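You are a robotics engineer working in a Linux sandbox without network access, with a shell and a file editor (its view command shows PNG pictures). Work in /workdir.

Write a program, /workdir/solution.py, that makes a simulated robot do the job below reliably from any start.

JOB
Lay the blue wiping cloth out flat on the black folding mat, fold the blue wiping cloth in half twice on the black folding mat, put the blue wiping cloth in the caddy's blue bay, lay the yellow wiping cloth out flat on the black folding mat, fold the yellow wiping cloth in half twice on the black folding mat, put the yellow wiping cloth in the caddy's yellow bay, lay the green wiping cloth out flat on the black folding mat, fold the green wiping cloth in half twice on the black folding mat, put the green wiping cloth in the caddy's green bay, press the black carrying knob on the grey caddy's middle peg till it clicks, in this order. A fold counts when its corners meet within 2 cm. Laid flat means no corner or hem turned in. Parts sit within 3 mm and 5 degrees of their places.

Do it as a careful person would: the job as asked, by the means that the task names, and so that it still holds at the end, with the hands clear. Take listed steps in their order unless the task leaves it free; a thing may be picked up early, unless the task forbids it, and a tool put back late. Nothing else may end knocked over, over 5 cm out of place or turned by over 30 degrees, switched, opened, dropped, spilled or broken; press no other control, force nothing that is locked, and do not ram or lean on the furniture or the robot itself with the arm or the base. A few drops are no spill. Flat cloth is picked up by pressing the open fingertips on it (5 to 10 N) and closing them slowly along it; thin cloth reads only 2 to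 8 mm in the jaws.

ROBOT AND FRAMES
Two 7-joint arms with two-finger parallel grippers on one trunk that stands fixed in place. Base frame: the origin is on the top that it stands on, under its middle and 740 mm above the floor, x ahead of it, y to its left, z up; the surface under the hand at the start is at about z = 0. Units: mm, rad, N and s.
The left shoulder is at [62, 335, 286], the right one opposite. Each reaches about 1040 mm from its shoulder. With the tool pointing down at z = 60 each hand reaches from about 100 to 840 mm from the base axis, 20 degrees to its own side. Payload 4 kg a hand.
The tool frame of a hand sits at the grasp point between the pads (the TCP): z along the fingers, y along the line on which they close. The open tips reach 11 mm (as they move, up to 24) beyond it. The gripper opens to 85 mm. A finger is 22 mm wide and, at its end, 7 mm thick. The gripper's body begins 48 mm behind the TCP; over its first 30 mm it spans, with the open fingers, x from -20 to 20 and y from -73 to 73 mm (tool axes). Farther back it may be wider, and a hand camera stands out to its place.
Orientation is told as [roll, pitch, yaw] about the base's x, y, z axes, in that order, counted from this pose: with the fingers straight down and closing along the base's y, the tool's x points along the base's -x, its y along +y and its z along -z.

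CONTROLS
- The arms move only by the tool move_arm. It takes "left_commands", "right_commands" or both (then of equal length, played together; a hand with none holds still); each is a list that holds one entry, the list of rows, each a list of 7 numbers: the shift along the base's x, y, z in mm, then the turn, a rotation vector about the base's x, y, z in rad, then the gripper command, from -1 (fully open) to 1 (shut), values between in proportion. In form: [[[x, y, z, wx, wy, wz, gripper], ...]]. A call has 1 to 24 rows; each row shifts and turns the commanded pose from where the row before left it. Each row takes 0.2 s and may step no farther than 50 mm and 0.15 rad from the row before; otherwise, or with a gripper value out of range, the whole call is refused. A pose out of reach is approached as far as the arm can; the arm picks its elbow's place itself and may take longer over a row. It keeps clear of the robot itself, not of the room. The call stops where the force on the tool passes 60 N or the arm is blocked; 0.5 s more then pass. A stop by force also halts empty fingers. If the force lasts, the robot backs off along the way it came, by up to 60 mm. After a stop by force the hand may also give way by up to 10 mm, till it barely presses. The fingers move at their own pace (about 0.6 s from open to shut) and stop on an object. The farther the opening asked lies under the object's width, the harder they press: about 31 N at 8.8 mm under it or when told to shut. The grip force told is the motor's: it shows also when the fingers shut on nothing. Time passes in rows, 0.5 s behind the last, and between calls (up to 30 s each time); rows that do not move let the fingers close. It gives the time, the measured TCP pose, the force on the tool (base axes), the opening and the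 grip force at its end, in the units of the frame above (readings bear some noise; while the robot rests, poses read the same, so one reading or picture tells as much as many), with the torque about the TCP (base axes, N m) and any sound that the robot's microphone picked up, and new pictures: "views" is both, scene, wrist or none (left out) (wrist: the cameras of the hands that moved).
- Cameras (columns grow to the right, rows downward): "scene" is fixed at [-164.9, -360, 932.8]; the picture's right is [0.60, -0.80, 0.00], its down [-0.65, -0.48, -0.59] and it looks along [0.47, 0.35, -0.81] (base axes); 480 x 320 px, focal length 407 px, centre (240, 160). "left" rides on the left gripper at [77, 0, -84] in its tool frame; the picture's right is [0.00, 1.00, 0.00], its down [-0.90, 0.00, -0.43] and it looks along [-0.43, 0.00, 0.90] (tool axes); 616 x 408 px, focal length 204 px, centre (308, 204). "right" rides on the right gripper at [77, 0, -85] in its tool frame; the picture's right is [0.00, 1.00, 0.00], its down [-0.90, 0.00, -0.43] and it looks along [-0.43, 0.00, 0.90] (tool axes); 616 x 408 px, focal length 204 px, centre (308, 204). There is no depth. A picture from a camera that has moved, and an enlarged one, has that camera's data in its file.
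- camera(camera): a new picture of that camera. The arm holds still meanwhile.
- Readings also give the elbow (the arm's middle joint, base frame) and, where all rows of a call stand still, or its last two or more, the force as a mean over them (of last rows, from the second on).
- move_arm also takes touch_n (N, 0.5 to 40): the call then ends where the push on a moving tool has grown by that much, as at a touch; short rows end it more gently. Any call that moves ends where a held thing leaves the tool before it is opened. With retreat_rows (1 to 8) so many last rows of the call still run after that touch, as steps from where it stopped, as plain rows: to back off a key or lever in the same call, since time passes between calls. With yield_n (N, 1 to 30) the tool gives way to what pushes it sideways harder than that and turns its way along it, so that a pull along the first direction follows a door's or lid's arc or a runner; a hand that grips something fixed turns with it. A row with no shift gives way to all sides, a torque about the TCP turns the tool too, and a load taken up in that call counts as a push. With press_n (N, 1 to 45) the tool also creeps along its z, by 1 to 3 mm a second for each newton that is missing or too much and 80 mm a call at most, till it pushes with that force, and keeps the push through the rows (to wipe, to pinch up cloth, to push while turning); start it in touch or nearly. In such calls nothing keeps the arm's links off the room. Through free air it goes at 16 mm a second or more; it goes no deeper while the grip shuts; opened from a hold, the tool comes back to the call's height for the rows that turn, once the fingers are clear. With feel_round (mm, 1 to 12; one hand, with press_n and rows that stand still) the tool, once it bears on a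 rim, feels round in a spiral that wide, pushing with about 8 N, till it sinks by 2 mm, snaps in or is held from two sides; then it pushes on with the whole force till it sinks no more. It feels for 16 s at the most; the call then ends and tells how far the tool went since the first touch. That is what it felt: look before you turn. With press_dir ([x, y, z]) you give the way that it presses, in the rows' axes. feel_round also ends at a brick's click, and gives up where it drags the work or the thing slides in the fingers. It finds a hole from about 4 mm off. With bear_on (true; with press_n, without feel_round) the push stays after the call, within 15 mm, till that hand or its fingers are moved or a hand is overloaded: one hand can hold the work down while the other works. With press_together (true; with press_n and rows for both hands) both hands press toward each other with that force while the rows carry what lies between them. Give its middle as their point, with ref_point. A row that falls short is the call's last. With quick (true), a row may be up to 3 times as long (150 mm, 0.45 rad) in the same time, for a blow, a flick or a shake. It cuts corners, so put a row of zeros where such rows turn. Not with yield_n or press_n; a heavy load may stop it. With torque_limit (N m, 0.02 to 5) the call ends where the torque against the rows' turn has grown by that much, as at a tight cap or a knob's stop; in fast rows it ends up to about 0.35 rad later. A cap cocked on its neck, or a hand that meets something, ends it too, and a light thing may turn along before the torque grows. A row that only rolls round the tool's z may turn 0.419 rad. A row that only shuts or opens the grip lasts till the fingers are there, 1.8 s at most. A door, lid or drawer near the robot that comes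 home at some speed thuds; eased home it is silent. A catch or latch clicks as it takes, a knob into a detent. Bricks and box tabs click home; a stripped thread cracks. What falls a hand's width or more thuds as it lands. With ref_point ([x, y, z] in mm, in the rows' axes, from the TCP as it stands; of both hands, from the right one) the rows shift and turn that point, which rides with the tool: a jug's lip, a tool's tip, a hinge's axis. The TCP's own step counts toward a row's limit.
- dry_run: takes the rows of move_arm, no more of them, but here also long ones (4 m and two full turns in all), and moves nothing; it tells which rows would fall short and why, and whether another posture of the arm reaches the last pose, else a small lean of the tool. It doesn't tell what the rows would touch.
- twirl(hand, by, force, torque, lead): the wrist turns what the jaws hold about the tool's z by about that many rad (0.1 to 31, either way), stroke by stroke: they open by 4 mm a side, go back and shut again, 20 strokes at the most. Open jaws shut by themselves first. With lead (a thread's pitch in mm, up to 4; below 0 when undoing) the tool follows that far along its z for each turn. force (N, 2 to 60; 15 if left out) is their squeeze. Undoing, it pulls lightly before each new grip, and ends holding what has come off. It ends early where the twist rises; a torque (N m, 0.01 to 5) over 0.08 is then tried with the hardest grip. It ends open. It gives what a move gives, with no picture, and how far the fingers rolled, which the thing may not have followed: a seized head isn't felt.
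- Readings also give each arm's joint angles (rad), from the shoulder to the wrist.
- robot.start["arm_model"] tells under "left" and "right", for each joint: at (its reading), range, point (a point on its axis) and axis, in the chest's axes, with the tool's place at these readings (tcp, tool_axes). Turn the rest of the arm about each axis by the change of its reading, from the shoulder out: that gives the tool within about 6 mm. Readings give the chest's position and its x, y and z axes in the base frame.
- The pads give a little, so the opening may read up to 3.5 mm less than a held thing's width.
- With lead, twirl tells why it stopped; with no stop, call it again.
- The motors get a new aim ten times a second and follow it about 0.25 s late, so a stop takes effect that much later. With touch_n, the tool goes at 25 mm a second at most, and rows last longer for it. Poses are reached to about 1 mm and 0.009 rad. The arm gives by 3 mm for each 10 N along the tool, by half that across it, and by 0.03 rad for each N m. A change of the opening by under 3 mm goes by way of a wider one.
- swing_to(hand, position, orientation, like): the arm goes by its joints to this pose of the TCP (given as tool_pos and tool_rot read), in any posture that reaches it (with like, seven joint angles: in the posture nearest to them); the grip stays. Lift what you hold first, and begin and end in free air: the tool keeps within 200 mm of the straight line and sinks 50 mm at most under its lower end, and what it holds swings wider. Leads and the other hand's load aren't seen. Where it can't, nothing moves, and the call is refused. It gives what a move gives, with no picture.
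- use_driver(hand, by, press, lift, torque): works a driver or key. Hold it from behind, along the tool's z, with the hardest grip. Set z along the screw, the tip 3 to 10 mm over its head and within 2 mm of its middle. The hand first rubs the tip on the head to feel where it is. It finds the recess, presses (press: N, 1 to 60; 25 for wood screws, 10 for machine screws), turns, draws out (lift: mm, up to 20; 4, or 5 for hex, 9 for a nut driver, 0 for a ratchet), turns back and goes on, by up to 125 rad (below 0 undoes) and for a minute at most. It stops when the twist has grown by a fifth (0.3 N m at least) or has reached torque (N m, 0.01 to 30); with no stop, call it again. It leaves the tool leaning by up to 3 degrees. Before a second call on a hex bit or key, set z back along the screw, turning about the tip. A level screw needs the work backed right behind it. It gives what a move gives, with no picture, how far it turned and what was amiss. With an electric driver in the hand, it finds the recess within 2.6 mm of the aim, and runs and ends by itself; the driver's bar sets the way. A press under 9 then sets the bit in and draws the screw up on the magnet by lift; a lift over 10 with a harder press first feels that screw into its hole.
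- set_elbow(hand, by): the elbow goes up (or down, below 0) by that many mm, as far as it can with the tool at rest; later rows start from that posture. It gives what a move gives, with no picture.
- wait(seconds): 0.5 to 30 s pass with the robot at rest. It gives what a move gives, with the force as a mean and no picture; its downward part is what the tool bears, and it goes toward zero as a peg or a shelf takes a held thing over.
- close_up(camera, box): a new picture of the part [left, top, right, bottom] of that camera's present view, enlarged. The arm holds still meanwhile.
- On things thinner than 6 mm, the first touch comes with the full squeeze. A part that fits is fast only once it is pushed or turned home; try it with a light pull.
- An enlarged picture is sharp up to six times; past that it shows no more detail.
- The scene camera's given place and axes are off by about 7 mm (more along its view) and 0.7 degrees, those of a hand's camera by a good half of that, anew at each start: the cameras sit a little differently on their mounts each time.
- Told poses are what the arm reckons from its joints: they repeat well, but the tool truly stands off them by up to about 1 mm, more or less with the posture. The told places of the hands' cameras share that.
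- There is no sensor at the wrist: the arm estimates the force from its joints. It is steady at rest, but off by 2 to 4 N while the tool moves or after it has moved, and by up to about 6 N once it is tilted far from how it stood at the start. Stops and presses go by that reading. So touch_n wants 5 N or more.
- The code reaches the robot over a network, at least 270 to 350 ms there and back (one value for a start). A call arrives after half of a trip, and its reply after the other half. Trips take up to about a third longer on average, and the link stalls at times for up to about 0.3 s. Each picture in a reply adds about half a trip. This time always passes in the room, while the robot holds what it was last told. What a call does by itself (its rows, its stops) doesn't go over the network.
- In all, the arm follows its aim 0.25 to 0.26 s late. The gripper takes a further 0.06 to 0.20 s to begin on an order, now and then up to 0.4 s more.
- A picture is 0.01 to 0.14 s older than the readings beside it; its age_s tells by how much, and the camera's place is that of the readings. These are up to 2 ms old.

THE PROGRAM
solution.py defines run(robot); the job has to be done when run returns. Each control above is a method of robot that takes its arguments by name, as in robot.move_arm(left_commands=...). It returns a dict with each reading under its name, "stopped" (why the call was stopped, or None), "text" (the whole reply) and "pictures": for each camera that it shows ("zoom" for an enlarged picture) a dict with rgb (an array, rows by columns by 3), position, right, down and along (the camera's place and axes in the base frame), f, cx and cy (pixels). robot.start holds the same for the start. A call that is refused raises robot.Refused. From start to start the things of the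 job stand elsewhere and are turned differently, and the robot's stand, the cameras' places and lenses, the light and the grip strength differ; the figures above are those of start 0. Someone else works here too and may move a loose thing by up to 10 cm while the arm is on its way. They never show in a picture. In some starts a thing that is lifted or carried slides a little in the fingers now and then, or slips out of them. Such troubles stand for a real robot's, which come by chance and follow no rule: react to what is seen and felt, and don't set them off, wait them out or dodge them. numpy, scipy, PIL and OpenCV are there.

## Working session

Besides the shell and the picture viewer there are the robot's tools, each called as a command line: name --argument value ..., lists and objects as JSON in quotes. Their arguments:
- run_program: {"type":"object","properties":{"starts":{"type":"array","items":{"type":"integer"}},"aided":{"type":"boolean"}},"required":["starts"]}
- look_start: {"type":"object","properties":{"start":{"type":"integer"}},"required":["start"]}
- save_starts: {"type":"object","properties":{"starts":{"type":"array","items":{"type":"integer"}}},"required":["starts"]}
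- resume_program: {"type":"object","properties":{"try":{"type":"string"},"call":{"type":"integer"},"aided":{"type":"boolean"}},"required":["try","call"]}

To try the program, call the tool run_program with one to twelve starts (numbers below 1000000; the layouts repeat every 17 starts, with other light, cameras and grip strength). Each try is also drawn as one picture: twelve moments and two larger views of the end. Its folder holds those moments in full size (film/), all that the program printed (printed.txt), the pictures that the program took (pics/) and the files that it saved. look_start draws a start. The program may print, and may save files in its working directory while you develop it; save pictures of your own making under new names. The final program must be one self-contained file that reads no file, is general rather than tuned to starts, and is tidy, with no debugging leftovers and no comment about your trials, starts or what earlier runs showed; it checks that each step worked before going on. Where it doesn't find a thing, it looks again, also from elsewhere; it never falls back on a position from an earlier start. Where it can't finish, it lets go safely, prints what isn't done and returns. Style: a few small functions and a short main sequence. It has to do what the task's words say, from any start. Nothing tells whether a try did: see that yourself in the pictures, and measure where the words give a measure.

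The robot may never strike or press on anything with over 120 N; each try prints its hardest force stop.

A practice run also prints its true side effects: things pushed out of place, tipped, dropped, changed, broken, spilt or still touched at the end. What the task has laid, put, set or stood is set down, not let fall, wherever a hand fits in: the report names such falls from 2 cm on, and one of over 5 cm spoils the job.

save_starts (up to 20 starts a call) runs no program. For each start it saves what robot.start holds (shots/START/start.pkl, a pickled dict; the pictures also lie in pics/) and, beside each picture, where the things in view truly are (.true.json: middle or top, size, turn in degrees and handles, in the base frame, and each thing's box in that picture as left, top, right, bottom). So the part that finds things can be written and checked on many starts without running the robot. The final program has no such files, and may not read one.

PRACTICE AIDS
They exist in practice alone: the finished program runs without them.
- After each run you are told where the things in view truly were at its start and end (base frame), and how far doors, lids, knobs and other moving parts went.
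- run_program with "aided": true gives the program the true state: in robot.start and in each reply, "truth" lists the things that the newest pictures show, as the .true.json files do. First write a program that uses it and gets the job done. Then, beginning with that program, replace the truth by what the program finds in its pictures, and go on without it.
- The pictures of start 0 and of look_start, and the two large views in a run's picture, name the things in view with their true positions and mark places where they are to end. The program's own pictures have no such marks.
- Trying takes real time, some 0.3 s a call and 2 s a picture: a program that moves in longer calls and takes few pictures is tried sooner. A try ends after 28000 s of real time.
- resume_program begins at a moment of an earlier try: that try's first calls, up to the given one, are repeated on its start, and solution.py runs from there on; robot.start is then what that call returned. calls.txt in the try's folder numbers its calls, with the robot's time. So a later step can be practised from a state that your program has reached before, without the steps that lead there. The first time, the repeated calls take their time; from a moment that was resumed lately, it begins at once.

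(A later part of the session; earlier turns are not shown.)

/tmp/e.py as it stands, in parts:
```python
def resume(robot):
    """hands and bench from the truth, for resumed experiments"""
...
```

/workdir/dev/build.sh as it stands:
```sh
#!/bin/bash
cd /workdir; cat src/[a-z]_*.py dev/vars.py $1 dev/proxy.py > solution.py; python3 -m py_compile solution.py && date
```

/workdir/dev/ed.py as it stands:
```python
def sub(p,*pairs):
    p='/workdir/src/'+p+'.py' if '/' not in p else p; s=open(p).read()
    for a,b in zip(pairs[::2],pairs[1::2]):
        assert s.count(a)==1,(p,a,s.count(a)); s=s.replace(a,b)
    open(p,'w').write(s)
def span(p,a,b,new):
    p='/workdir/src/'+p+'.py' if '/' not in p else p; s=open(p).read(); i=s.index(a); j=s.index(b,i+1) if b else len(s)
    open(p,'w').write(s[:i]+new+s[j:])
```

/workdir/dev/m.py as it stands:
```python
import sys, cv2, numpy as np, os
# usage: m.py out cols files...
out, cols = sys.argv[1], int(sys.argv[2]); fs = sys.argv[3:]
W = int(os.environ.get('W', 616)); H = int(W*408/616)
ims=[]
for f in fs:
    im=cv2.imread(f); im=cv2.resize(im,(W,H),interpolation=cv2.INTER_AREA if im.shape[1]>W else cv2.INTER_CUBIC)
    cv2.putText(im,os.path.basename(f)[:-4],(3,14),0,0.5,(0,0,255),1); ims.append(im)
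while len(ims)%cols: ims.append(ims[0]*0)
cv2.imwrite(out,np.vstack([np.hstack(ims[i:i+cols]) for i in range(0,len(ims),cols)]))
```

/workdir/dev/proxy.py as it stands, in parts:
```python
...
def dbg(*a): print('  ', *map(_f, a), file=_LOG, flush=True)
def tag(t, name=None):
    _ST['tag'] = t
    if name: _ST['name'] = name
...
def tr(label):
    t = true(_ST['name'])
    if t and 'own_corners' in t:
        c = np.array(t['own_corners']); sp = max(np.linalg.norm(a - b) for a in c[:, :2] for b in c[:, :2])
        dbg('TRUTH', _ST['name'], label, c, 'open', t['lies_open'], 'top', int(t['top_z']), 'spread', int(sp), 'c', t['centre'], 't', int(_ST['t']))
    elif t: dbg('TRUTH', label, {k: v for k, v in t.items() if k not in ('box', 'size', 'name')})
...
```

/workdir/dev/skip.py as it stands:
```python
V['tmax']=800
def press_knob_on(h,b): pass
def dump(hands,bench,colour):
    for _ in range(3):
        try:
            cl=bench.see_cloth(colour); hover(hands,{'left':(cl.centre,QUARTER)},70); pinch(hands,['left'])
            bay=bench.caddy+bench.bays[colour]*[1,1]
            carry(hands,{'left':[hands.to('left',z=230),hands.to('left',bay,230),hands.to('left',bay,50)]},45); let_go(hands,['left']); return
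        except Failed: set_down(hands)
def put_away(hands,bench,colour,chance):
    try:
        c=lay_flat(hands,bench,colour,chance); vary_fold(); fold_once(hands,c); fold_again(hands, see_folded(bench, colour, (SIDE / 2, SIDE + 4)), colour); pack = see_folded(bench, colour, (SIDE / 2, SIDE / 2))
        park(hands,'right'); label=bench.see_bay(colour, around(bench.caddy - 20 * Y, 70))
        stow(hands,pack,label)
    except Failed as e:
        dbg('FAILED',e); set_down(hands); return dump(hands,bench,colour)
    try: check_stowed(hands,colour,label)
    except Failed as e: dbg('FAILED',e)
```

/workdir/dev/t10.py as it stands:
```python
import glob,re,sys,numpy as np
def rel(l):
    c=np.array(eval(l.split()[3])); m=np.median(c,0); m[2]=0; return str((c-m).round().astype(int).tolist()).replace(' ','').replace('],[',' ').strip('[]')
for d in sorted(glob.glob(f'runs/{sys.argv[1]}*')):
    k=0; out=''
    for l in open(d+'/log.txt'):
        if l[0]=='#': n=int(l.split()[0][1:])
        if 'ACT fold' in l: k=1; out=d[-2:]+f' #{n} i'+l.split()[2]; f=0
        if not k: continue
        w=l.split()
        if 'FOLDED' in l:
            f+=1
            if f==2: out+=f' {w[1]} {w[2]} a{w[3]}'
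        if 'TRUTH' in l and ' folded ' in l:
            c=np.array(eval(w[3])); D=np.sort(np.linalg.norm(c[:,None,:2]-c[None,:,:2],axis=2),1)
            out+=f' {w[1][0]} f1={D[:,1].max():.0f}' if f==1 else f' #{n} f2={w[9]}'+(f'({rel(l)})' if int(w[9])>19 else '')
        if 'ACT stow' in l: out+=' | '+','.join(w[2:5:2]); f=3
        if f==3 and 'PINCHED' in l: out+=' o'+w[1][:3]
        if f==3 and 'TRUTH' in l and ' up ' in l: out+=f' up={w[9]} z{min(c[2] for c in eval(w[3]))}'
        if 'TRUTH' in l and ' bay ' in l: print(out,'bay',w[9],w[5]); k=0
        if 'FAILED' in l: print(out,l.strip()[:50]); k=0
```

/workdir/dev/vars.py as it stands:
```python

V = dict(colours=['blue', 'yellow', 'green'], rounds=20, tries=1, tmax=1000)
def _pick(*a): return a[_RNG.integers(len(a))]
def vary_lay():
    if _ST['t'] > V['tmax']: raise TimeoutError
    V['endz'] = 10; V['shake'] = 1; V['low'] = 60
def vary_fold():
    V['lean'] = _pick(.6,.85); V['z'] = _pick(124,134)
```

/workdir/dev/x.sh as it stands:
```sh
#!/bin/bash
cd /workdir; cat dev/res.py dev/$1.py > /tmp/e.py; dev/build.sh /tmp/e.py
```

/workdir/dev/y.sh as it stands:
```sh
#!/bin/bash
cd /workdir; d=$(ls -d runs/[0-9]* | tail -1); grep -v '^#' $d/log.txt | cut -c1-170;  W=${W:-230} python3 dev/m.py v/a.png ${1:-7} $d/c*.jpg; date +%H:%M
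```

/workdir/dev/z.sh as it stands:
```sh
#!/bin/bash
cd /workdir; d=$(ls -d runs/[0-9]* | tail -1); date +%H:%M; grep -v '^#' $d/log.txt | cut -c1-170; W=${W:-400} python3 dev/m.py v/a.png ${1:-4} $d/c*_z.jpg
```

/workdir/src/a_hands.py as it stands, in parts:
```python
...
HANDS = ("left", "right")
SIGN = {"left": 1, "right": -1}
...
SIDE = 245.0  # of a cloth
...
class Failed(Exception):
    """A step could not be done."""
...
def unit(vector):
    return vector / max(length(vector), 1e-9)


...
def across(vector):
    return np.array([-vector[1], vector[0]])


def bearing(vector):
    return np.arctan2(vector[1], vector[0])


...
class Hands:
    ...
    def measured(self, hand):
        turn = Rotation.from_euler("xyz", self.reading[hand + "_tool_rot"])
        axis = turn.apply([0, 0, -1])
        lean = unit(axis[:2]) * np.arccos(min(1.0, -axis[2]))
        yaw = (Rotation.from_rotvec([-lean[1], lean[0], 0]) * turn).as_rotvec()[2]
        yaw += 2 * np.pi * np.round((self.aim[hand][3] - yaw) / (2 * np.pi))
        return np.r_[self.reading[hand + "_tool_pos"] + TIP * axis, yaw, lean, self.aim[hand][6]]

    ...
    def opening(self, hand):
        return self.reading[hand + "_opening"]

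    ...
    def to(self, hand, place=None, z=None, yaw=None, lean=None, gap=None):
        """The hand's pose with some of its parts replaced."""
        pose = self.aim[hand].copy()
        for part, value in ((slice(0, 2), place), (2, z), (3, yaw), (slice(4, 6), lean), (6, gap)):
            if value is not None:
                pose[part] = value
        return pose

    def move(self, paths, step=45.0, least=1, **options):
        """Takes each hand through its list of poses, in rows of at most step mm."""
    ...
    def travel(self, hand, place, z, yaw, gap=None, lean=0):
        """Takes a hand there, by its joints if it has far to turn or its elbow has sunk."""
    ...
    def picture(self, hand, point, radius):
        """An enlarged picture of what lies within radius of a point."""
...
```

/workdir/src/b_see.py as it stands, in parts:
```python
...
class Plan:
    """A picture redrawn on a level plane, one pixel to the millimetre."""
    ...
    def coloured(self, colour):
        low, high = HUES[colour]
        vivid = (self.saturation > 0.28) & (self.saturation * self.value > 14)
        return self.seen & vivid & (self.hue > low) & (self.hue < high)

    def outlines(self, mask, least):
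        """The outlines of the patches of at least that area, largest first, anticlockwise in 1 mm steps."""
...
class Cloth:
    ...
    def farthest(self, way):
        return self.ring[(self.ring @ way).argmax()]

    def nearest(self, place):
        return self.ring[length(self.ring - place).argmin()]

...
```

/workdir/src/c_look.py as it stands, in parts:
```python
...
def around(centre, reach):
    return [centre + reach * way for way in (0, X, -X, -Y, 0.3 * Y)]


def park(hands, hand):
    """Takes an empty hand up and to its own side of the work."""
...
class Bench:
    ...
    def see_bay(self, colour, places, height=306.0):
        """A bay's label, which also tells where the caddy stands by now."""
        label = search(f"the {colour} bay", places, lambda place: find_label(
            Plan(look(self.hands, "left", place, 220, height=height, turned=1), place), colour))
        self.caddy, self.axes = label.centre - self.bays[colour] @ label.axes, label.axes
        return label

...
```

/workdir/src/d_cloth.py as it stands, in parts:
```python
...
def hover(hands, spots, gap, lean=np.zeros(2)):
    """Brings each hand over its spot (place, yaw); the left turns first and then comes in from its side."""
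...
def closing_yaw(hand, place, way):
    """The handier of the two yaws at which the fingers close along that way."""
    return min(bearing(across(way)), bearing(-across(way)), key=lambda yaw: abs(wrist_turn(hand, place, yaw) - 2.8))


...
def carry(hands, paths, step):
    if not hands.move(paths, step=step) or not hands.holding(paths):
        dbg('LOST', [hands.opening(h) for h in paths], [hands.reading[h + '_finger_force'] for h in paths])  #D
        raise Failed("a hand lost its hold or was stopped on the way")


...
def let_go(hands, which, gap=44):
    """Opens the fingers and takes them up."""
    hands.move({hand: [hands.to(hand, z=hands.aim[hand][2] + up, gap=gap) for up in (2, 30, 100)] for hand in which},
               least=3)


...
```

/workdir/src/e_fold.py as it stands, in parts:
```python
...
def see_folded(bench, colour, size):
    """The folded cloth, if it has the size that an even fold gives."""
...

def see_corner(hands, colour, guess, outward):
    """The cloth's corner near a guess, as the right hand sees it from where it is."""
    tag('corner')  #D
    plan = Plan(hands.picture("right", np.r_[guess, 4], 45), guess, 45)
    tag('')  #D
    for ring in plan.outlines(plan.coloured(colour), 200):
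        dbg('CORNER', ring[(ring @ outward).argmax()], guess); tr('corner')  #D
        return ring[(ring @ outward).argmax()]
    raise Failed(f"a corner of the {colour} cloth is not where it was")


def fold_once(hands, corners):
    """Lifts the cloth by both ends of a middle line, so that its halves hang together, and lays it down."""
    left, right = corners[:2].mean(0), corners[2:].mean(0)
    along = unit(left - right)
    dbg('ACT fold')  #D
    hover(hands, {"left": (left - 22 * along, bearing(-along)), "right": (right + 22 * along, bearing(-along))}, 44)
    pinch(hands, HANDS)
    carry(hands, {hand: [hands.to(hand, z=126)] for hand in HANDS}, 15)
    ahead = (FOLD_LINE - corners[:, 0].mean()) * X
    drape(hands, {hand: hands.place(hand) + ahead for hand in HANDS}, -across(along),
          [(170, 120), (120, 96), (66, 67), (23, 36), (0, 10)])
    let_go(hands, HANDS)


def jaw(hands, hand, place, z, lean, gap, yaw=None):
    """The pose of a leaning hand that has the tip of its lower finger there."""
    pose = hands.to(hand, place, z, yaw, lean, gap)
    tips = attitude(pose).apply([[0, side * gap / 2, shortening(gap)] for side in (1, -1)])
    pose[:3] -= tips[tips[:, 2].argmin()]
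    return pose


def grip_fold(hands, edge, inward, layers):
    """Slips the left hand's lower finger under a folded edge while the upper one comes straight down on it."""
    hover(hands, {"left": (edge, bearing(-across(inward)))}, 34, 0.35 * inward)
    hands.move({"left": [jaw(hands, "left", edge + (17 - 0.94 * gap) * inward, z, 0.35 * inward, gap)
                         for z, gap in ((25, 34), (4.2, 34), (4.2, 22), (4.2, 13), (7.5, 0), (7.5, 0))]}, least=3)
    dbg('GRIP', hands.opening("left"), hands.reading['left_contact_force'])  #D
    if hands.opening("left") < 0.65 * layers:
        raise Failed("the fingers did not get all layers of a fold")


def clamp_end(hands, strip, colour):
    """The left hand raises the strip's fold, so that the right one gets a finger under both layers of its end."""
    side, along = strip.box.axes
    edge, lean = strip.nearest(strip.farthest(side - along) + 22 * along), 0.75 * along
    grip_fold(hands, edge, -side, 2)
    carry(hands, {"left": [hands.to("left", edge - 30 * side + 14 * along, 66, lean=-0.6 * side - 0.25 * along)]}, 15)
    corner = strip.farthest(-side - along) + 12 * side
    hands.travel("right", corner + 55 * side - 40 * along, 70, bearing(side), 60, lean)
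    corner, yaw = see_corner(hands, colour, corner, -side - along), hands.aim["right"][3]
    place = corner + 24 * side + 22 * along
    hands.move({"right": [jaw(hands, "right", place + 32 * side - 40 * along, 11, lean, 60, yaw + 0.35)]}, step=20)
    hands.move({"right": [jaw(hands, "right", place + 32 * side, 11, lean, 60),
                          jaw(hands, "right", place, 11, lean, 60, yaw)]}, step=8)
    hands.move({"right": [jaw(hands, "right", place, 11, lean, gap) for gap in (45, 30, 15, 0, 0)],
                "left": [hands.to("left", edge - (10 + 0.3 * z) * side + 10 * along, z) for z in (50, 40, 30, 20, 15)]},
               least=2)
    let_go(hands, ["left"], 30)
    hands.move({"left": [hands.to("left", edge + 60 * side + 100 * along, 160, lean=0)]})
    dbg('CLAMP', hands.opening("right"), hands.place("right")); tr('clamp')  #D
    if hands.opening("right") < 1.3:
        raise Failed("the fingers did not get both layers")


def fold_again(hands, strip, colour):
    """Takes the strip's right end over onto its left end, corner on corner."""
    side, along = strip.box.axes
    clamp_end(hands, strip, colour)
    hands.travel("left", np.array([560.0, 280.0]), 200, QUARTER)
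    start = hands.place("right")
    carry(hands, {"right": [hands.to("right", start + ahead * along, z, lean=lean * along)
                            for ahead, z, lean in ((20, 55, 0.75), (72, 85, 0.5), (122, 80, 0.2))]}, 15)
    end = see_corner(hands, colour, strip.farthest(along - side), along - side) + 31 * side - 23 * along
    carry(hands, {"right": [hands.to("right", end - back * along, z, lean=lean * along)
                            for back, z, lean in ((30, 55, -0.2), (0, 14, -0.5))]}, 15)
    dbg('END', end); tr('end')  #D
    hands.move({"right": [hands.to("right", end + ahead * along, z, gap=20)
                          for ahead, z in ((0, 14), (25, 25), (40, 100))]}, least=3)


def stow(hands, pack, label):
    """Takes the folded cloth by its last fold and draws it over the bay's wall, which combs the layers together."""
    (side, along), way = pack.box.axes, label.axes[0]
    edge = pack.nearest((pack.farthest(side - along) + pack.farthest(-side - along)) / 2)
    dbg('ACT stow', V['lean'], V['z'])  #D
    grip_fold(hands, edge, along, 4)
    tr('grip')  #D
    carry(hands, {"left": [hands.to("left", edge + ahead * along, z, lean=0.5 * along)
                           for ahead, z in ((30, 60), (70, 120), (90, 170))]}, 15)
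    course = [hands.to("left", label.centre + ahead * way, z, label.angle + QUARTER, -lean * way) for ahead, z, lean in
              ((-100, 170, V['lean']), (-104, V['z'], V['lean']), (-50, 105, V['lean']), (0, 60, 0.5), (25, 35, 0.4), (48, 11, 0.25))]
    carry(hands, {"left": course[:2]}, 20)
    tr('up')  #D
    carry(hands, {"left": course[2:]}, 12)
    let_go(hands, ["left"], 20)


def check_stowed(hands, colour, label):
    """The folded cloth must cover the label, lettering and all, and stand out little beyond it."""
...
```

resume_program --try "067_start23" --call 92 --aided true

```text
start 23: the program ran to its end; ended at 350 s after 31 calls; force stops 0; side effects: none; picture: runs/069_start23/film.png
truly, at the start (base frame, mm): blue wiping cloth middle [374.0, -57.0, 20.0], its own corners [[415.0, 31.0, 3.0], [406.0, -72.0, 3.0], [375.0, -175.0, 3.0], [318.0, -11.0, 22.0]], 32% lying open; black folding mat top [360.0, -95.0, 2.0], turned -90.0 degrees; caddy's blue bay top [278.0, 165.0, 4.0], turned -90.0 degrees; yellow wiping cloth middle [275.0, -389.0, 15.0], its own corners [[225.0, -398.0, 25.0], [237.0, -458.0, 1.0], [407.0, -368.0, 4.0], [226.0, -275.0, 5.0]], 43% lying open; caddy's yellow bay top [278.0, 330.0, 4.0], turned -90.0 degrees; green wiping cloth middle [492.0, -421.0, 14.0], its own corners [[391.0, -338.0, 1.0], [535.0, -395.0, 1.0], [592.0, -435.0, 1.0], [520.0, -530.0, 7.0]], 40% lying open; caddy's green bay top [443.0, 165.0, 4.0], turned -90.0 degrees; black carrying knob middle [474.0, 357.0, 29.0], turned -14.0 degrees; grey caddy middle [360.0, 248.0, 27.0], turned -90.0 degrees; glove box middle [670.0, 140.0, 30.0], turned -93.0 degrees; swab box middle [670.0, -70.0, 23.0], turned -91.0 degrees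; hand paste tin middle [670.0, -260.0, 30.0], turned -90.0 degrees; hairnet box middle [670.0, -460.0, 35.0], turned -87.0 degrees
truly, at the end (base frame, mm): blue wiping cloth middle [379.0, -46.0, 6.0], its own corners [[322.0, 19.0, 3.0], [332.0, 13.0, 11.0], [331.0, 11.0, 10.0], [321.0, 19.0, 3.0]], 27% lying open; black folding mat top [360.0, -95.0, 2.0], turned -90.0 degrees; caddy's blue bay top [278.0, 165.0, 4.0], turned -90.0 degrees; yellow wiping cloth middle [275.0, -389.0, 15.0], its own corners [[225.0, -398.0, 25.0], [237.0, -458.0, 1.0], [407.0, -368.0, 4.0], [226.0, -275.0, 5.0]], 43% lying open; caddy's yellow bay top [278.0, 330.0, 4.0], turned -90.0 degrees; green wiping cloth middle [492.0, -421.0, 14.0], its own corners [[391.0, -338.0, 1.0], [535.0, -395.0, 1.0], [592.0, -435.0, 1.0], [520.0, -530.0, 7.0]], 40% lying open; caddy's green bay top [443.0, 165.0, 4.0], turned -90.0 degrees; black carrying knob middle [474.0, 357.0, 29.0], turned -14.0 degrees; glove box middle [670.0, 140.0, 30.0], turned -93.0 degrees; grey caddy middle [360.0, 248.0, 27.0], turned -90.0 degrees; swab box middle [670.0, -70.0, 23.0], turned -91.0 degrees
```

```bash
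cd /workdir; W=420 dev/z.sh 3
```

```text
00:03
   TRUTH blue see [[304,29,3],[303,20,8],[300,27,7],[302,31,4]] open 0.27 top 16 spread 11 c [360,-30,5] t 278
   [423,-93]
   grip 1.60
   TRUTH blue grip [[306,26,3],[312,16,10],[311,19,9],[305,28,3]] open 0.27 top 20 spread 13 c [365,-34,5] t 298
   1.60
   TRUTH blue up [[307,27,3],[312,18,10],[312,20,9],[306,28,3]] open 0.23 top 66 spread 11 c [362,-32,17] t 300
   TRUTH blue see [[312,25,3],[318,18,10],[317,19,9],[311,27,3]] open 0.27 top 17 spread 11 c [369,-38,5] t 308
   [430,-97]
   grip 1.60
   TRUTH blue grip [[315,25,3],[322,17,11],[322,17,9],[314,26,4]] open 0.26 top 28 spread 12 c [372,-38,6] t 325
   1.60
   TRUTH blue up [[320,27,3],[327,20,11],[326,18,9],[320,28,4]] open 0.22 top 66 spread 11 c [369,-37,17] t 327
   TRUTH blue see [[320,21,3],[328,15,11],[327,13,10],[319,21,3]] open 0.27 top 23 spread 11 c [376,-43,6] t 334
   [433,-105]
   grip 1.60
   TRUTH blue grip [[318,24,3],[327,17,11],[326,16,10],[317,24,3]] open 0.27 top 28 spread 12 c [374,-40,6] t 340
   1.60
   TRUTH blue up [[323,24,3],[331,17,11],[330,15,9],[322,24,4]] open 0.23 top 65 spread 12 c [374,-39,17] t 342
   TRUTH blue see [[322,19,3],[332,13,11],[331,11,10],[321,19,3]] open 0.27 top 23 spread 12 c [379,-46,6] t 349
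```

View /workdir/v/a.png

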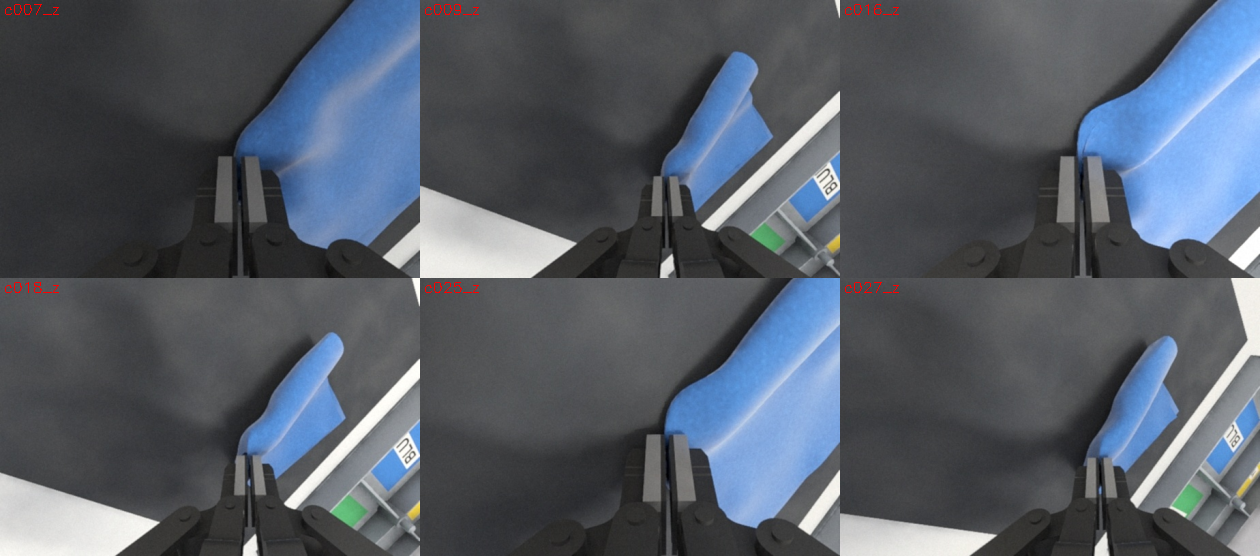

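```bash
cd /workdir; cat > /tmp/p.py <<'EOF'
exec(open('dev/ed.py').read())
span('e_fold','def grip_fold','def fold_again','''def raise_fold(hands, hand, edge, inward, aside, z):
    """Nips a folded edge, the upper finger coming straight down, and raises it while leaning out of the way."""
    hover(hands, {hand: (edge, bearing(-across(inward)))}, 34, 0.35 * inward)
    hands.move({hand: [jaw(hands, hand, edge + (17 - 0.94 * gap) * inward, height, 0.35 * inward, gap)
                       for height, gap in ((25, 34), (4.5, 34), (4.5, 22), (5, 13), (8, 0), (8, 0))]}, least=3)
    dbg('GRIP', hands.opening(hand)); tr('grip')  #D
    carry(hands, {hand: [hands.to(hand, edge + 28 * inward + 14 * aside, z, lean=0.6 * inward - 0.25 * aside)]}, 15)


def clamp(hands, hand, places, inward, layers, edge):
    """Slides one finger in under the raised cloth and shuts on it, while the other hand lays the edge down again."""
    other, lean, yaw = HANDS[hand == "left"], 0.75 * inward, hands.aim[hand][3]
    hands.move({hand: [jaw(hands, hand, places[0] - 40 * inward, 11, lean, 60, yaw + 0.35 * (len(places) - 1))]}, step=20)
    hands.move({hand: [jaw(hands, hand, places[0], 11, lean, 60), jaw(hands, hand, places[-1], 11, lean, 60, yaw)]}, step=8)
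    tag('z'); hands.picture(hand, hands.measured(hand)[:3], 70) if V.get('pics') else 0; tag(''); tr('in')  #D
    hands.move({hand: [jaw(hands, hand, places[-1], 11, lean, gap) for gap in (45, 30, 15, 0, 0)],
                other: [hands.to(other, edge + (0.36 + z / 100) * (hands.place(other) - edge), z)
                        for z in (50, 40, 30, 20, 15)]}, least=2)
    let_go(hands, [other], 30)
    hands.move({other: [hands.to(other, edge + (60, 100 * SIGN[other]), 160, lean=0)]})
    tag('z'); hands.picture(hand, hands.measured(hand)[:3], 70) if V.get('pics') else 0; tag('')  #D
    dbg('CLAMP', hands.opening(hand), hands.place(hand)); tr('clamp')  #D
    if hands.opening(hand) < 0.65 * layers:
        raise Failed("the fingers did not get all layers")


''')
sub('e_fold','''    clamp_end(hands, strip, colour)
''','''    edge, corner = strip.nearest(strip.farthest(side - along) + 22 * along), strip.farthest(-side - along) + 8 * side
    raise_fold(hands, "left", edge, -side, along, 66)
    hands.travel("right", corner + 55 * side - 40 * along, 70, bearing(side), 60, 0.75 * along)
    place = see_corner(hands, colour, corner, -side - along) + 24 * side + 22 * along
    clamp(hands, "right", [place + 32 * side, place], along, 2, edge)
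''')
span('e_fold','    edge = pack.nearest','    carry(hands, {"left": [hands.to("left", edge + ahead','''    closed = pack.farthest(side - along)
    edge = pack.nearest((closed + pack.farthest(side + along)) / 2)
    dbg('ACT stow', V['lean'], V['z'])  #D
    raise_fold(hands, "right", closed, unit(along - side), -0.4 * unit(along + side), 72)
    hands.travel("left", edge + 40 * side + 120 * along, 90, bearing(along), 60, -0.75 * side)
    hands.move({"left": [hands.to("left", edge + 30 * side, 60)]})
    clamp(hands, "left", [edge - 24 * side], -side, 4, closed)
''')
span('e_fold','    carry(hands, {"left": [hands.to("left", edge + ahead','    course = [','''    carry(hands, {"left": [hands.to("left", edge - back * side, z) for back, z in ((35, 60), (70, 120), (90, 170))]}, 15)
''')
EOF
python3 /tmp/p.py; cat > dev/e70.py <<'EOF'
V['cal']=dict(right=[4.3,2.2,-1.1],left=[3.4,3.7,.4]); V['pics']=1
def run(robot):
    g,b=resume(robot); V['lean']=.85; V['z']=120
    pack=see_folded(b,'blue',(SIDE/2,SIDE/2))
    park(g,'right'); label=b.see_bay('yellow', around(b.caddy - 20 * Y, 70))
    stow(g,pack,label); check_stowed(g,'blue',label)
EOF
dev/x.sh e70
```

```text
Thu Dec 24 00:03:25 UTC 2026
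```

resume_program --try "067_start23" --call 92 --aided true

```text
start 23: the program ran to its end; ended at 305 s after 10 calls; force stops 0; side effects: none; picture: runs/070_start23/film.png
truly, at the start (base frame, mm): blue wiping cloth middle [374.0, -57.0, 20.0], its own corners [[415.0, 31.0, 3.0], [406.0, -72.0, 3.0], [375.0, -175.0, 3.0], [318.0, -11.0, 22.0]], 32% lying open; black folding mat top [360.0, -95.0, 2.0], turned -90.0 degrees; caddy's blue bay top [278.0, 165.0, 4.0], turned -90.0 degrees; yellow wiping cloth middle [275.0, -389.0, 15.0], its own corners [[225.0, -398.0, 25.0], [237.0, -458.0, 1.0], [407.0, -368.0, 4.0], [226.0, -275.0, 5.0]], 43% lying open; caddy's yellow bay top [278.0, 330.0, 4.0], turned -90.0 degrees; green wiping cloth middle [492.0, -421.0, 14.0], its own corners [[391.0, -338.0, 1.0], [535.0, -395.0, 1.0], [592.0, -435.0, 1.0], [520.0, -530.0, 7.0]], 40% lying open; caddy's green bay top [443.0, 165.0, 4.0], turned -90.0 degrees; black carrying knob middle [474.0, 357.0, 29.0], turned -14.0 degrees; grey caddy middle [360.0, 248.0, 27.0], turned -90.0 degrees; glove box middle [670.0, 140.0, 30.0], turned -93.0 degrees; swab box middle [670.0, -70.0, 23.0], turned -91.0 degrees; hand paste tin middle [670.0, -260.0, 30.0], turned -90.0 degrees; hairnet box middle [670.0, -460.0, 35.0], turned -87.0 degrees
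truly, at the end (base frame, mm): blue wiping cloth middle [359.0, -30.0, 5.0], its own corners [[304.0, 29.0, 3.0], [303.0, 21.0, 8.0], [300.0, 27.0, 6.0], [302.0, 31.0, 4.0]], 28% lying open; black folding mat top [360.0, -95.0, 2.0], turned -90.0 degrees; caddy's blue bay top [278.0, 165.0, 4.0], turned -90.0 degrees; yellow wiping cloth middle [275.0, -389.0, 15.0], its own corners [[225.0, -398.0, 25.0], [237.0, -458.0, 1.0], [407.0, -368.0, 4.0], [226.0, -275.0, 5.0]], 43% lying open; caddy's yellow bay top [278.0, 330.0, 4.0], turned -90.0 degrees; green wiping cloth middle [492.0, -421.0, 14.0], its own corners [[391.0, -338.0, 1.0], [535.0, -395.0, 1.0], [592.0, -435.0, 1.0], [520.0, -530.0, 7.0]], 40% lying open; caddy's green bay top [443.0, 165.0, 4.0], turned -90.0 degrees; black carrying knob middle [474.0, 357.0, 29.0], turned -14.0 degrees; swab box middle [670.0, -70.0, 23.0], turned -91.0 degrees; hand paste tin middle [670.0, -260.0, 30.0], turned -90.0 degrees; grey caddy middle [360.0, 248.0, 27.0], turned -90.0 degrees; glove box middle [670.0, 140.0, 30.0], turned -93.0 degrees
y(hands, {hand: [hands.to(hand, edge + 28 * inward + 14 * aside, z, lean=0.6 * inward - 0.25 * aside)]}, 15)
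    ~~~~~^^^^^^^^^^^^^^^^^^^^^^^^^^^^^^^^^^^^^^^^^^^^^^^^^^^^^^^^^^^^^^^^^^^^^^^^^^^^^^^^^^^^^^^^^^^^^^^^^^^^^^^^^^^
  File "solution.py", line 566, in carry
    raise Failed("a hand lost its hold or was stopped on the way")
<run_path>.Failed: a hand lost its hold or was stopped on the way
```

```bash
cd /workdir; W=400 dev/y.sh 3
```

```text
   FOLDED [129,126] 0.96 0.01 [361,-32] 26.16
   TRUTH blue folded [[304,29,3],[303,20,8],[300,27,7],[302,31,4]] open 0.27 top 16 spread 11 c [360,-30,5] t 278
   ACT stow 0.85 120
   GRIP 0.80
   TRUTH blue grip [[304,29,3],[303,21,8],[300,27,6],[302,31,4]] open 0.28 top 18 spread 10 c [359,-30,5] t 302
   LOST [0.8] [0.1]
   EXC Traceback (most recent call last):
  File "solution.py", line 1185, in run
    try: _run(_Proxy(robot))
         ~~~~^^^^^^^^^^^^^^^
  File "solution.py", line 1134, in run
    stow(g,pack,label); check_stowed(g,'blue',label)
    ~~~~^^^^^^^^^^^^^^
  File "solution.py", line 942, in stow
    raise_fold(hands, "right", closed, unit(along - side), -0.4 * unit(along + side), 72)
    ~~~~~~~~~~^^^^^^^^^^^^^^^^^^^^^^^^^^^^^^^^^^^^^^^^^^^^^^^^^^^^^^^^^^^^^^^^^^^^^^^^^^^
  File "solution.py", line 896, in raise_fold
    carry(hands, {hand: [hands.to(hand, edge + 28 * inward + 14 * aside, z, lean=0.6 * inward - 0.25 * aside)]}, 15)
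    ~~~~~^^^^^^^^^^^^^^^^^^^^^^^^^^^^^^^^^^^^^^^^^^^^^^^^^^^^^^^^^^^^^^^^^^^^^^^^^^^^^^^^^^^^^^^^^^^^^^^^^^^^^^^^^^^
  File "solution.py", line 566, in carry
    raise Failed("a hand lost its hold or was stopped on the way")
<run_path>.Failed: a hand lost its hold or was stopped on the way

00:04
```

View /workdir/v/a.png

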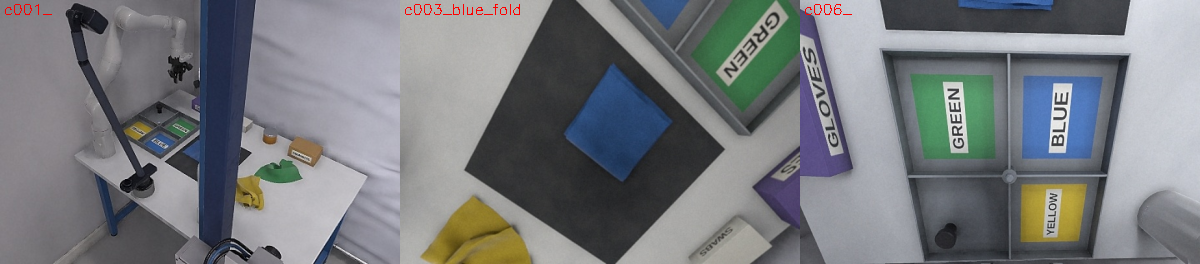

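```bash
cd /workdir; cat > /tmp/p.py <<'EOF'
exec(open('dev/ed.py').read())
span('e_fold','    """Nips a folded edge',"    dbg('GRIP'",'''    """Scoops up a folded edge with one finger, nips it, and raises it while leaning out of the other hand's way."""
    hover(hands, {hand: (edge, bearing(-across(inward)))}, 30, 0.3 * inward)
    hands.move({hand: [jaw(hands, hand, edge + ahead * inward, height, 0.3 * inward, gap) for ahead, height, gap in
                       ((-12, 25, 30), (-12, 3.8, 30), (3, 3.8, 26), (9, 14, 16), (V['nip'], 13, 0), (V['nip'], 13, 0))]}, least=3)
''')
sub('dev/vars.py',"_pick(124,134)","_pick(118,128); V['nip'] = _pick(12,17)")
sub('e_fold',"dbg('ACT fold')","dbg('ACT fold', V['nip'])")
sub('dev/e70.py',"V['z']=120","V['z']=120; V['nip']=17")
EOF
python3 /tmp/p.py; dev/x.sh e70
```

```text
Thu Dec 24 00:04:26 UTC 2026
```

resume_program --try "067_start23" --call 92 --aided true

```text
start 23: the program ran to its end; ended at 322 s after 19 calls; force stops 0; side effects: wc blue is still touched; picture: runs/071_start23/film.png
truly, at the start (base frame, mm): blue wiping cloth middle [374.0, -57.0, 20.0], its own corners [[415.0, 31.0, 3.0], [406.0, -72.0, 3.0], [375.0, -175.0, 3.0], [318.0, -11.0, 22.0]], 32% lying open; black folding mat top [360.0, -95.0, 2.0], turned -90.0 degrees; caddy's blue bay top [278.0, 165.0, 4.0], turned -90.0 degrees; yellow wiping cloth middle [275.0, -389.0, 15.0], its own corners [[225.0, -398.0, 25.0], [237.0, -458.0, 1.0], [407.0, -368.0, 4.0], [226.0, -275.0, 5.0]], 43% lying open; caddy's yellow bay top [278.0, 330.0, 4.0], turned -90.0 degrees; green wiping cloth middle [492.0, -421.0, 14.0], its own corners [[391.0, -338.0, 1.0], [535.0, -395.0, 1.0], [592.0, -435.0, 1.0], [520.0,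 -530.0, 7.0]], 40% lying open; caddy's green bay top [443.0, 165.0, 4.0], turned -90.0 degrees; black carrying knob middle [474.0, 357.0, 29.0], turned -14.0 degrees; grey caddy middle [360.0, 248.0, 27.0], turned -90.0 degrees; glove box middle [670.0, 140.0, 30.0], turned -93.0 degrees; swab box middle [670.0, -70.0, 23.0], turned -91.0 degrees; hand paste tin middle [670.0, -260.0, 30.0], turned -90.0 degrees; hairnet box middle [670.0, -460.0, 35.0], turned -87.0 degrees
truly, at the end (base frame, mm): blue wiping cloth middle [355.0, -52.0, 8.0], its own corners [[282.0, -6.0, 3.0], [299.0, -9.0, 10.0], [299.0, -5.0, 9.0], [280.0, -5.0, 3.0]], 27% lying open; black folding mat top [360.0, -95.0, 2.0], turned -90.0 degrees; caddy's blue bay top [278.0, 165.0, 4.0], turned -90.0 degrees; yellow wiping cloth middle [275.0, -389.0, 15.0], its own corners [[225.0, -398.0, 25.0], [237.0, -458.0, 1.0], [407.0, -368.0, 4.0], [226.0, -275.0, 5.0]], 43% lying open; caddy's yellow bay top [278.0, 330.0, 4.0], turned -90.0 degrees; green wiping cloth middle [492.0, -421.0, 14.0], its own corners [[391.0, -338.0, 1.0], [535.0, -395.0, 1.0], [592.0, -435.0, 1.0], [520.0, -530.0, 7.0]], 40% lying open; caddy's green bay top [443.0, 165.0, 4.0], turned -90.0 degrees; black carrying knob middle [474.0, 357.0, 29.0], turned -14.0 degrees; hand paste tin middle [670.0, -260.0, 30.0], turned -90.0 degrees; swab box middle [670.0, -70.0, 23.0], turned -91.0 degrees; grey caddy middle [360.0, 248.0, 27.0], turned -90.0 degrees; glove box middle [670.0, 140.0, 30.0], turned -93.0 degrees; hairnet box middle [670.0, -460.0, 35.0], turned -87.0 degrees
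 in run
    stow(g,pack,label); check_stowed(g,'blue',label)
    ~~~~^^^^^^^^^^^^^^
  File "solution.py", line 945, in stow
    clamp(hands, "left", [edge - 24 * side], -side, 4, closed)
    ~~~~~^^^^^^^^^^^^^^^^^^^^^^^^^^^^^^^^^^^^^^^^^^^^^^^^^^^^^
  File "solution.py", line 913, in clamp
    raise Failed("the fingers did not get all layers")
<run_path>.Failed: the fingers did not get all layers
```

```bash
cd /workdir; W=400 dev/y.sh 3
```

```text
   FOLDED [129,126] 0.96 0.01 [361,-32] 26.16
   TRUTH blue folded [[304,29,3],[303,20,8],[300,27,7],[302,31,4]] open 0.27 top 16 spread 11 c [360,-30,5] t 278
   ACT stow 0.85 120
   GRIP 1.90
   TRUTH blue grip [[305,27,3],[307,18,8],[305,22,7],[303,29,4]] open 0.26 top 23 spread 11 c [362,-32,6] t 304
   TRUTH blue in [[295,14,3],[301,3,10],[301,6,9],[293,15,3]] open 0.22 top 74 spread 14 c [351,-42,20] t 313
   CLAMP 1.90 [400,-32]
   TRUTH blue clamp [[282,-6,3],[299,-9,10],[299,-5,9],[280,-5,3]] open 0.27 top 32 spread 19 c [355,-52,8] t 321
   EXC Traceback (most recent call last):
  File "solution.py", line 1185, in run
    try: _run(_Proxy(robot))
         ~~~~^^^^^^^^^^^^^^^
  File "solution.py", line 1134, in run
    stow(g,pack,label); check_stowed(g,'blue',label)
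    ~~~~^^^^^^^^^^^^^^
  File "solution.py", line 945, in stow
    clamp(hands, "left", [edge - 24 * side], -side, 4, closed)
    ~~~~~^^^^^^^^^^^^^^^^^^^^^^^^^^^^^^^^^^^^^^^^^^^^^^^^^^^^^
  File "solution.py", line 913, in clamp
    raise Failed("the fingers did not get all layers")
<run_path>.Failed: the fingers did not get all layers

00:06
```

View /workdir/v/a.png

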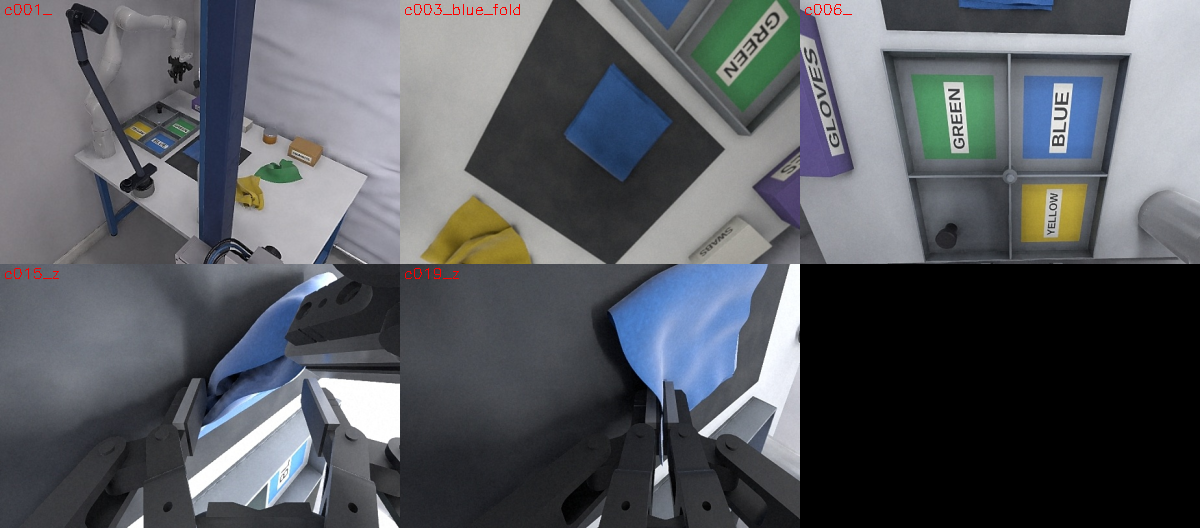

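```bash
cd /workdir; python3 dev/t10.py 056 | sed -E 's/\([^)]*\)//' | cut -c1-120
```

```text
17 #133 i1 b f1=11 [141,133] 0.89 a-0.02 #157 f2=21 | 7,1.15 o3.2 up=34 z23 bay 28 0.23
17 #203 i4 y f1=7 [119,142] 0.85 a0.06 #228 f2=49 FAILED a fold of the yellow cloth is uneven
17 #271 i7 g f1=8 [125,136] 0.92 a-0.20 #296 f2=20 | 7,1.15 o2.8 up=27 z26 bay 37 0.23
18 #80 i1 b f1=10 [136,133] 0.90 a-0.04 #105 f2=34 | 12,1.15 o3.1 up=35 z27 bay 39 0.24
18 #151 i4 y f1=11 [125,130] 0.86 a-0.14 #176 f2=50 | 7,0.80 o2.1 up=52 z14 bay 30 0.24
18 #225 i1 g f1=7 [137,140] 0.88 a0.00 #250 f2=24 | 12,1.15 o2.3 up=26 z22 bay 24 0.26
19 #132 i4 b f1=7 [140,168] 0.74 a0.18 #157 f2=87 FAILED a fold of the blue cloth is uneven
19 #206 i7 y f1=10 [129,133] 0.94 a0.00 #230 f2=18 | 12,0.80 o2.4 up=18 z26 bay 29 0.27
21 #104 i1 b f1=8 [127,132] 0.89 a0.13 #129 f2=17 | 7,0.80 o3.6 up=32 z16 bay 19 0.25
21 #198 i1 y f1=8 [141,136] 0.90 a0.07 #223 f2=23 | 12,0.80 o2.7 up=22 z34 bay 42 0.25
21 #272 i1 g f1=7 [143,138] 0.88 a0.08 #297 f2=33 | 12,0.80 o3.1 up=28 z18 bay 24 0.27
23 #56 i1 b f1=8 [128,134] 0.92 a-0.03 #80 f2=32 | 12,1.15 o2.4 up=26 z21 bay 50 0.25
25 #86 i4 b f1=7 [133,129] 0.95 a-0.05 #111 f2=28 | 12,0.80 o4.0 up=18 z28 bay 50 0.26
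25 #161 i7 y f1=6 [133,151] 0.86 a0.23 #186 f2=62 FAILED a fold of the yellow cloth is uneven
25 #232 i7 g f1=9 [133,128] 0.93 a0.01 #257 f2=36 | 12,1.15 o3.2 up=31 z34 bay 42 0.26
27 #98 i1 b f1=9 [134,150] 0.83 a0.16 #123 f2=46 FAILED a fold of the blue cloth is uneven
27 #183 i4 y f1=6 [131,134] 0.93 a-0.01 #208 f2=47 | 12,1.15 o2.9 up=36 z37 bay 38 0.24
27 #269 i7 g f1=11 [137,131] 0.89 a0.00 #294 f2=28 | 7,0.80 o3.1 up=35 z30 bay 37 0.28
28 #80 i7 b f1=6 [136,135] 0.93 a0.00 #105 f2=16 | 12,0.80 o2.0 up=32 z14 bay 12 0.25
28 #170 i1 y f1=4 [130,132] 0.90 a0.04 #195 f2=33 | 12,1.15 o2.8 up=32 z37 bay 25 0.24
28 #280 i7 g f1=8 [127,145] 0.89 a-0.19 #304 f2=37 FAILED a fold of the green cloth is uneven
31 #68 i1 b f1=4 [141,133] 0.89 a-0.13 #93 f2=22 | 7,0.80 o2.8 up=65 z34 bay 52 0.28
31 #141 i4 y f1=7 [138,136] 0.89 a0.11 #166 f2=32 | 7,1.15 o3.1 up=26 z38 bay 53 0.19
31 #226 i4 g f1=9 [129,136] 0.92 a0.00 #251 f2=38 | 7,0.80 o2.4 up=22 z26 bay 22 0.26
33 #65 i4 b f1=6 [129,132] 0.94 a-0.05 #90 f2=34 | 12,0.80 o2.9 up=29 z17 bay 39 0.26
33 #218 i4 y f1=13 [128,132] 0.91 a-0.19 #243 f2=42 | 7,1.15 o2.5 up=48 z51 bay 57 0.23
```

```bash
cd /workdir; cat > /tmp/p.py <<'EOF'
exec(open('dev/ed.py').read())
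span('e_fold','def see_corner','def fold_once','''def see_corner(hands, hand, colour, guess, outward):
    """The cloth's corner near a guess, as a hand sees it from where it is."""
    tag('corner')  #D
    plan = Plan(hands.picture(hand, np.r_[guess, 4], 45), guess, 45)
    tag('')  #D
    for ring in plan.outlines(plan.coloured(colour), 200):
        dbg('CORNER', ring[(ring @ outward).argmax()], guess); tr('corner')  #D
        return ring[(ring @ outward).argmax()]
    raise Failed(f"a corner of the {colour} cloth is not where it was")


''')
span('e_fold','def raise_fold','    hands.travel("left", np.array([560','''def nip(hands, hand, edge, inward):
    """Scoops up a folded edge with one finger and shuts the other on it."""
    hover(hands, {hand: (edge, closing_yaw(hand, edge, inward))}, 30, 0.3 * inward)
    course = (-12, 25, 30), (-12, 3.8, 30), (3, 3.8, 26), (9, 14, 16), (V['nip'], 13, 0), (V['nip'], 13, 0)
    hands.move({hand: [jaw(hands, hand, edge + ahead * inward, z, 0.3 * inward, gap) for ahead, z, gap in course]}, least=3)
    dbg('GRIP', hands.opening(hand)); tr('grip')  #D


def clamp(hands, hand, cloth, colour, entry, place):
    """Takes all layers of the cloth's right edge, which the other hand raises by its far end.

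    The lower finger goes in under it, and slides along to its place; both are measured from the near end."""
    other, (side, along) = HANDS[hand == "left"], cloth.box.axes
    nipped, corner, lean = hands.place(other), cloth.farthest(-side - along) + 8 * side, 0.75 * along
    carry(hands, {other: [hands.to(other, nipped - 12 * side + 10 * along, 70, lean=-0.6 * side - 0.25 * along)]}, 15)
    if hand == "left":
        hands.travel(hand, corner + 200 * along, 150, bearing(side), 60)
        hands.move({hand: [hands.to(hand, corner + ahead * along, 70, lean=lean) for ahead in (100, -40)]})
    hands.travel(hand, corner + 45 * side - 40 * along, 70, bearing(side), 60, lean) if hand == "right" else hands.move({hand: [hands.to(hand, corner + 45 * side - 40 * along)]})
    corner, yaw = see_corner(hands, hand, colour, corner, -side - along), hands.aim[hand][3]
    entry, place = (corner + offset * side + 22 * along for offset in (entry, place))
    hands.move({hand: [jaw(hands, hand, entry - 40 * along, 11, lean, 60, yaw + 0.35)]}, step=20)
    hands.move({hand: [jaw(hands, hand, entry, 11, lean, 60), jaw(hands, hand, place, 11, lean, 60, yaw)]}, step=8)
    tag('z'); hands.picture(hand, hands.measured(hand)[:3], 70) if V.get('pics') else 0; tag(''); tr('in')  #D
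    hands.move({hand: [jaw(hands, hand, place, 11, lean, gap) for gap in (45, 30, 15, 0, 0)],
                other: [hands.to(other, nipped + (8 - 0.3 * z) * side + 8 * along, z) for z in (55, 42, 30, 20, 15)]},
               least=2)
    let_go(hands, [other], 30)
    hands.move({other: [hands.to(other, nipped + 80 * side + 80 * along, 160, lean=0)]})
    tag('z'); hands.picture(hand, hands.measured(hand)[:3], 70) if V.get('pics') else 0; tag('')  #D
    dbg('CLAMP', hands.opening(hand), hands.place(hand)); tr('clamp')  #D


def fold_again(hands, strip, colour):
    """Takes the strip's right end over onto its left end, corner on corner."""
    side, along = strip.box.axes
    nip(hands, "left", strip.nearest(strip.farthest(side - along) + 22 * along), -side)
    clamp(hands, "right", strip, colour, 56, 24)
''')
span('e_fold','    closed = pack','    course = [','''    dbg('ACT stow', V['lean'], V['z'])  #D
    nip(hands, "right", pack.farthest(side - along), unit(along - side))
    clamp(hands, "left", pack, colour, 66, 58)
    carry(hands, {"left": [hands.to("left", hands.place("left") + ahead * along - back * side, z, lean=lean * along)
                           for ahead, back, z, lean in ((25, 0, 60, 0.75), (60, 10, 120, 0.6), (160, 40, 170, 0.3))]}, 15)
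''')
sub('e_fold','def stow(hands, pack, label)','def stow(hands, pack, colour, label)','            stow(hands, pack, label)','            stow(hands, pack, colour, label)')
sub('dev/skip.py','stow(hands,pack,label)','stow(hands,pack,colour,label)')
sub('dev/e70.py','stow(g,pack,label)',"stow(g,pack,'blue',label)")
EOF
python3 /tmp/p.py; dev/x.sh e70
```

```text
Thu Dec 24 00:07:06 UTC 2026
```

resume_program --try "067_start23" --call 92 --aided true

```text
start 23: the program ran to its end; ended at 317 s after 23 calls; force stops 0; side effects: none; picture: runs/072_start23/film.png
truly, at the start (base frame, mm): blue wiping cloth middle [374.0, -57.0, 20.0], its own corners [[415.0, 31.0, 3.0], [406.0, -72.0, 3.0], [375.0, -175.0, 3.0], [318.0, -11.0, 22.0]], 32% lying open; black folding mat top [360.0, -95.0, 2.0], turned -90.0 degrees; caddy's blue bay top [278.0, 165.0, 4.0], turned -90.0 degrees; yellow wiping cloth middle [275.0, -389.0, 15.0], its own corners [[225.0, -398.0, 25.0], [237.0, -458.0, 1.0], [407.0, -368.0, 4.0], [226.0, -275.0, 5.0]], 43% lying open; caddy's yellow bay top [278.0, 330.0, 4.0], turned -90.0 degrees; green wiping cloth middle [492.0, -421.0, 14.0], its own corners [[391.0, -338.0, 1.0], [535.0, -395.0, 1.0], [592.0, -435.0, 1.0], [520.0, -530.0, 7.0]], 40% lying open; caddy's green bay top [443.0, 165.0, 4.0], turned -90.0 degrees; black carrying knob middle [474.0, 357.0, 29.0], turned -14.0 degrees; grey caddy middle [360.0, 248.0, 27.0], turned -90.0 degrees; glove box middle [670.0, 140.0, 30.0], turned -93.0 degrees; swab box middle [670.0, -70.0, 23.0], turned -91.0 degrees; hand paste tin middle [670.0, -260.0, 30.0], turned -90.0 degrees; hairnet box middle [670.0, -460.0, 35.0], turned -87.0 degrees
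truly, at the end (base frame, mm): blue wiping cloth middle [359.0, -46.0, 6.0], its own corners [[312.0, 24.0, 3.0], [312.0, 12.0, 10.0], [312.0, 15.0, 9.0], [311.0, 26.0, 3.0]], 27% lying open; black folding mat top [360.0, -95.0, 2.0], turned -90.0 degrees; caddy's blue bay top [278.0, 165.0, 4.0], turned -90.0 degrees; yellow wiping cloth middle [275.0, -389.0, 15.0], its own corners [[225.0, -398.0, 25.0], [237.0, -458.0, 1.0], [407.0, -368.0, 4.0], [226.0, -275.0, 5.0]], 43% lying open; caddy's yellow bay top [278.0, 330.0, 4.0], turned -90.0 degrees; green wiping cloth middle [492.0, -421.0, 14.0], its own corners [[391.0, -338.0, 1.0], [535.0, -395.0, 1.0], [592.0, -435.0, 1.0], [520.0, -530.0, 7.0]], 40% lying open; caddy's green bay top [443.0, 165.0, 4.0], turned -90.0 degrees; black carrying knob middle [474.0, 357.0, 29.0], turned -14.0 degrees; grey caddy middle [360.0, 248.0, 27.0], turned -90.0 degrees; swab box middle [670.0, -70.0, 23.0], turned -91.0 degrees; glove box middle [670.0, 140.0, 30.0], turned -93.0 degrees; hand paste tin middle [670.0, -260.0, 30.0], turned -90.0 degrees
       for ahead, back, z, lean in ((25, 0, 60, 0.75), (60, 10, 120, 0.6), (160, 40, 170, 0.3))]}, 15)
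                           ^^^^^^^^^^^^^^^^^^^^^^^^^^^^^^^^^^^^^^^^^^^^^^^^^^^^^^^^^^^^^^^^^^^^^^^^^^^^^^^^^^^^^^^^^^^^^^^
  File "solution.py", line 566, in carry
    raise Failed("a hand lost its hold or was stopped on the way")
<run_path>.Failed: a hand lost its hold or was stopped on the way
```

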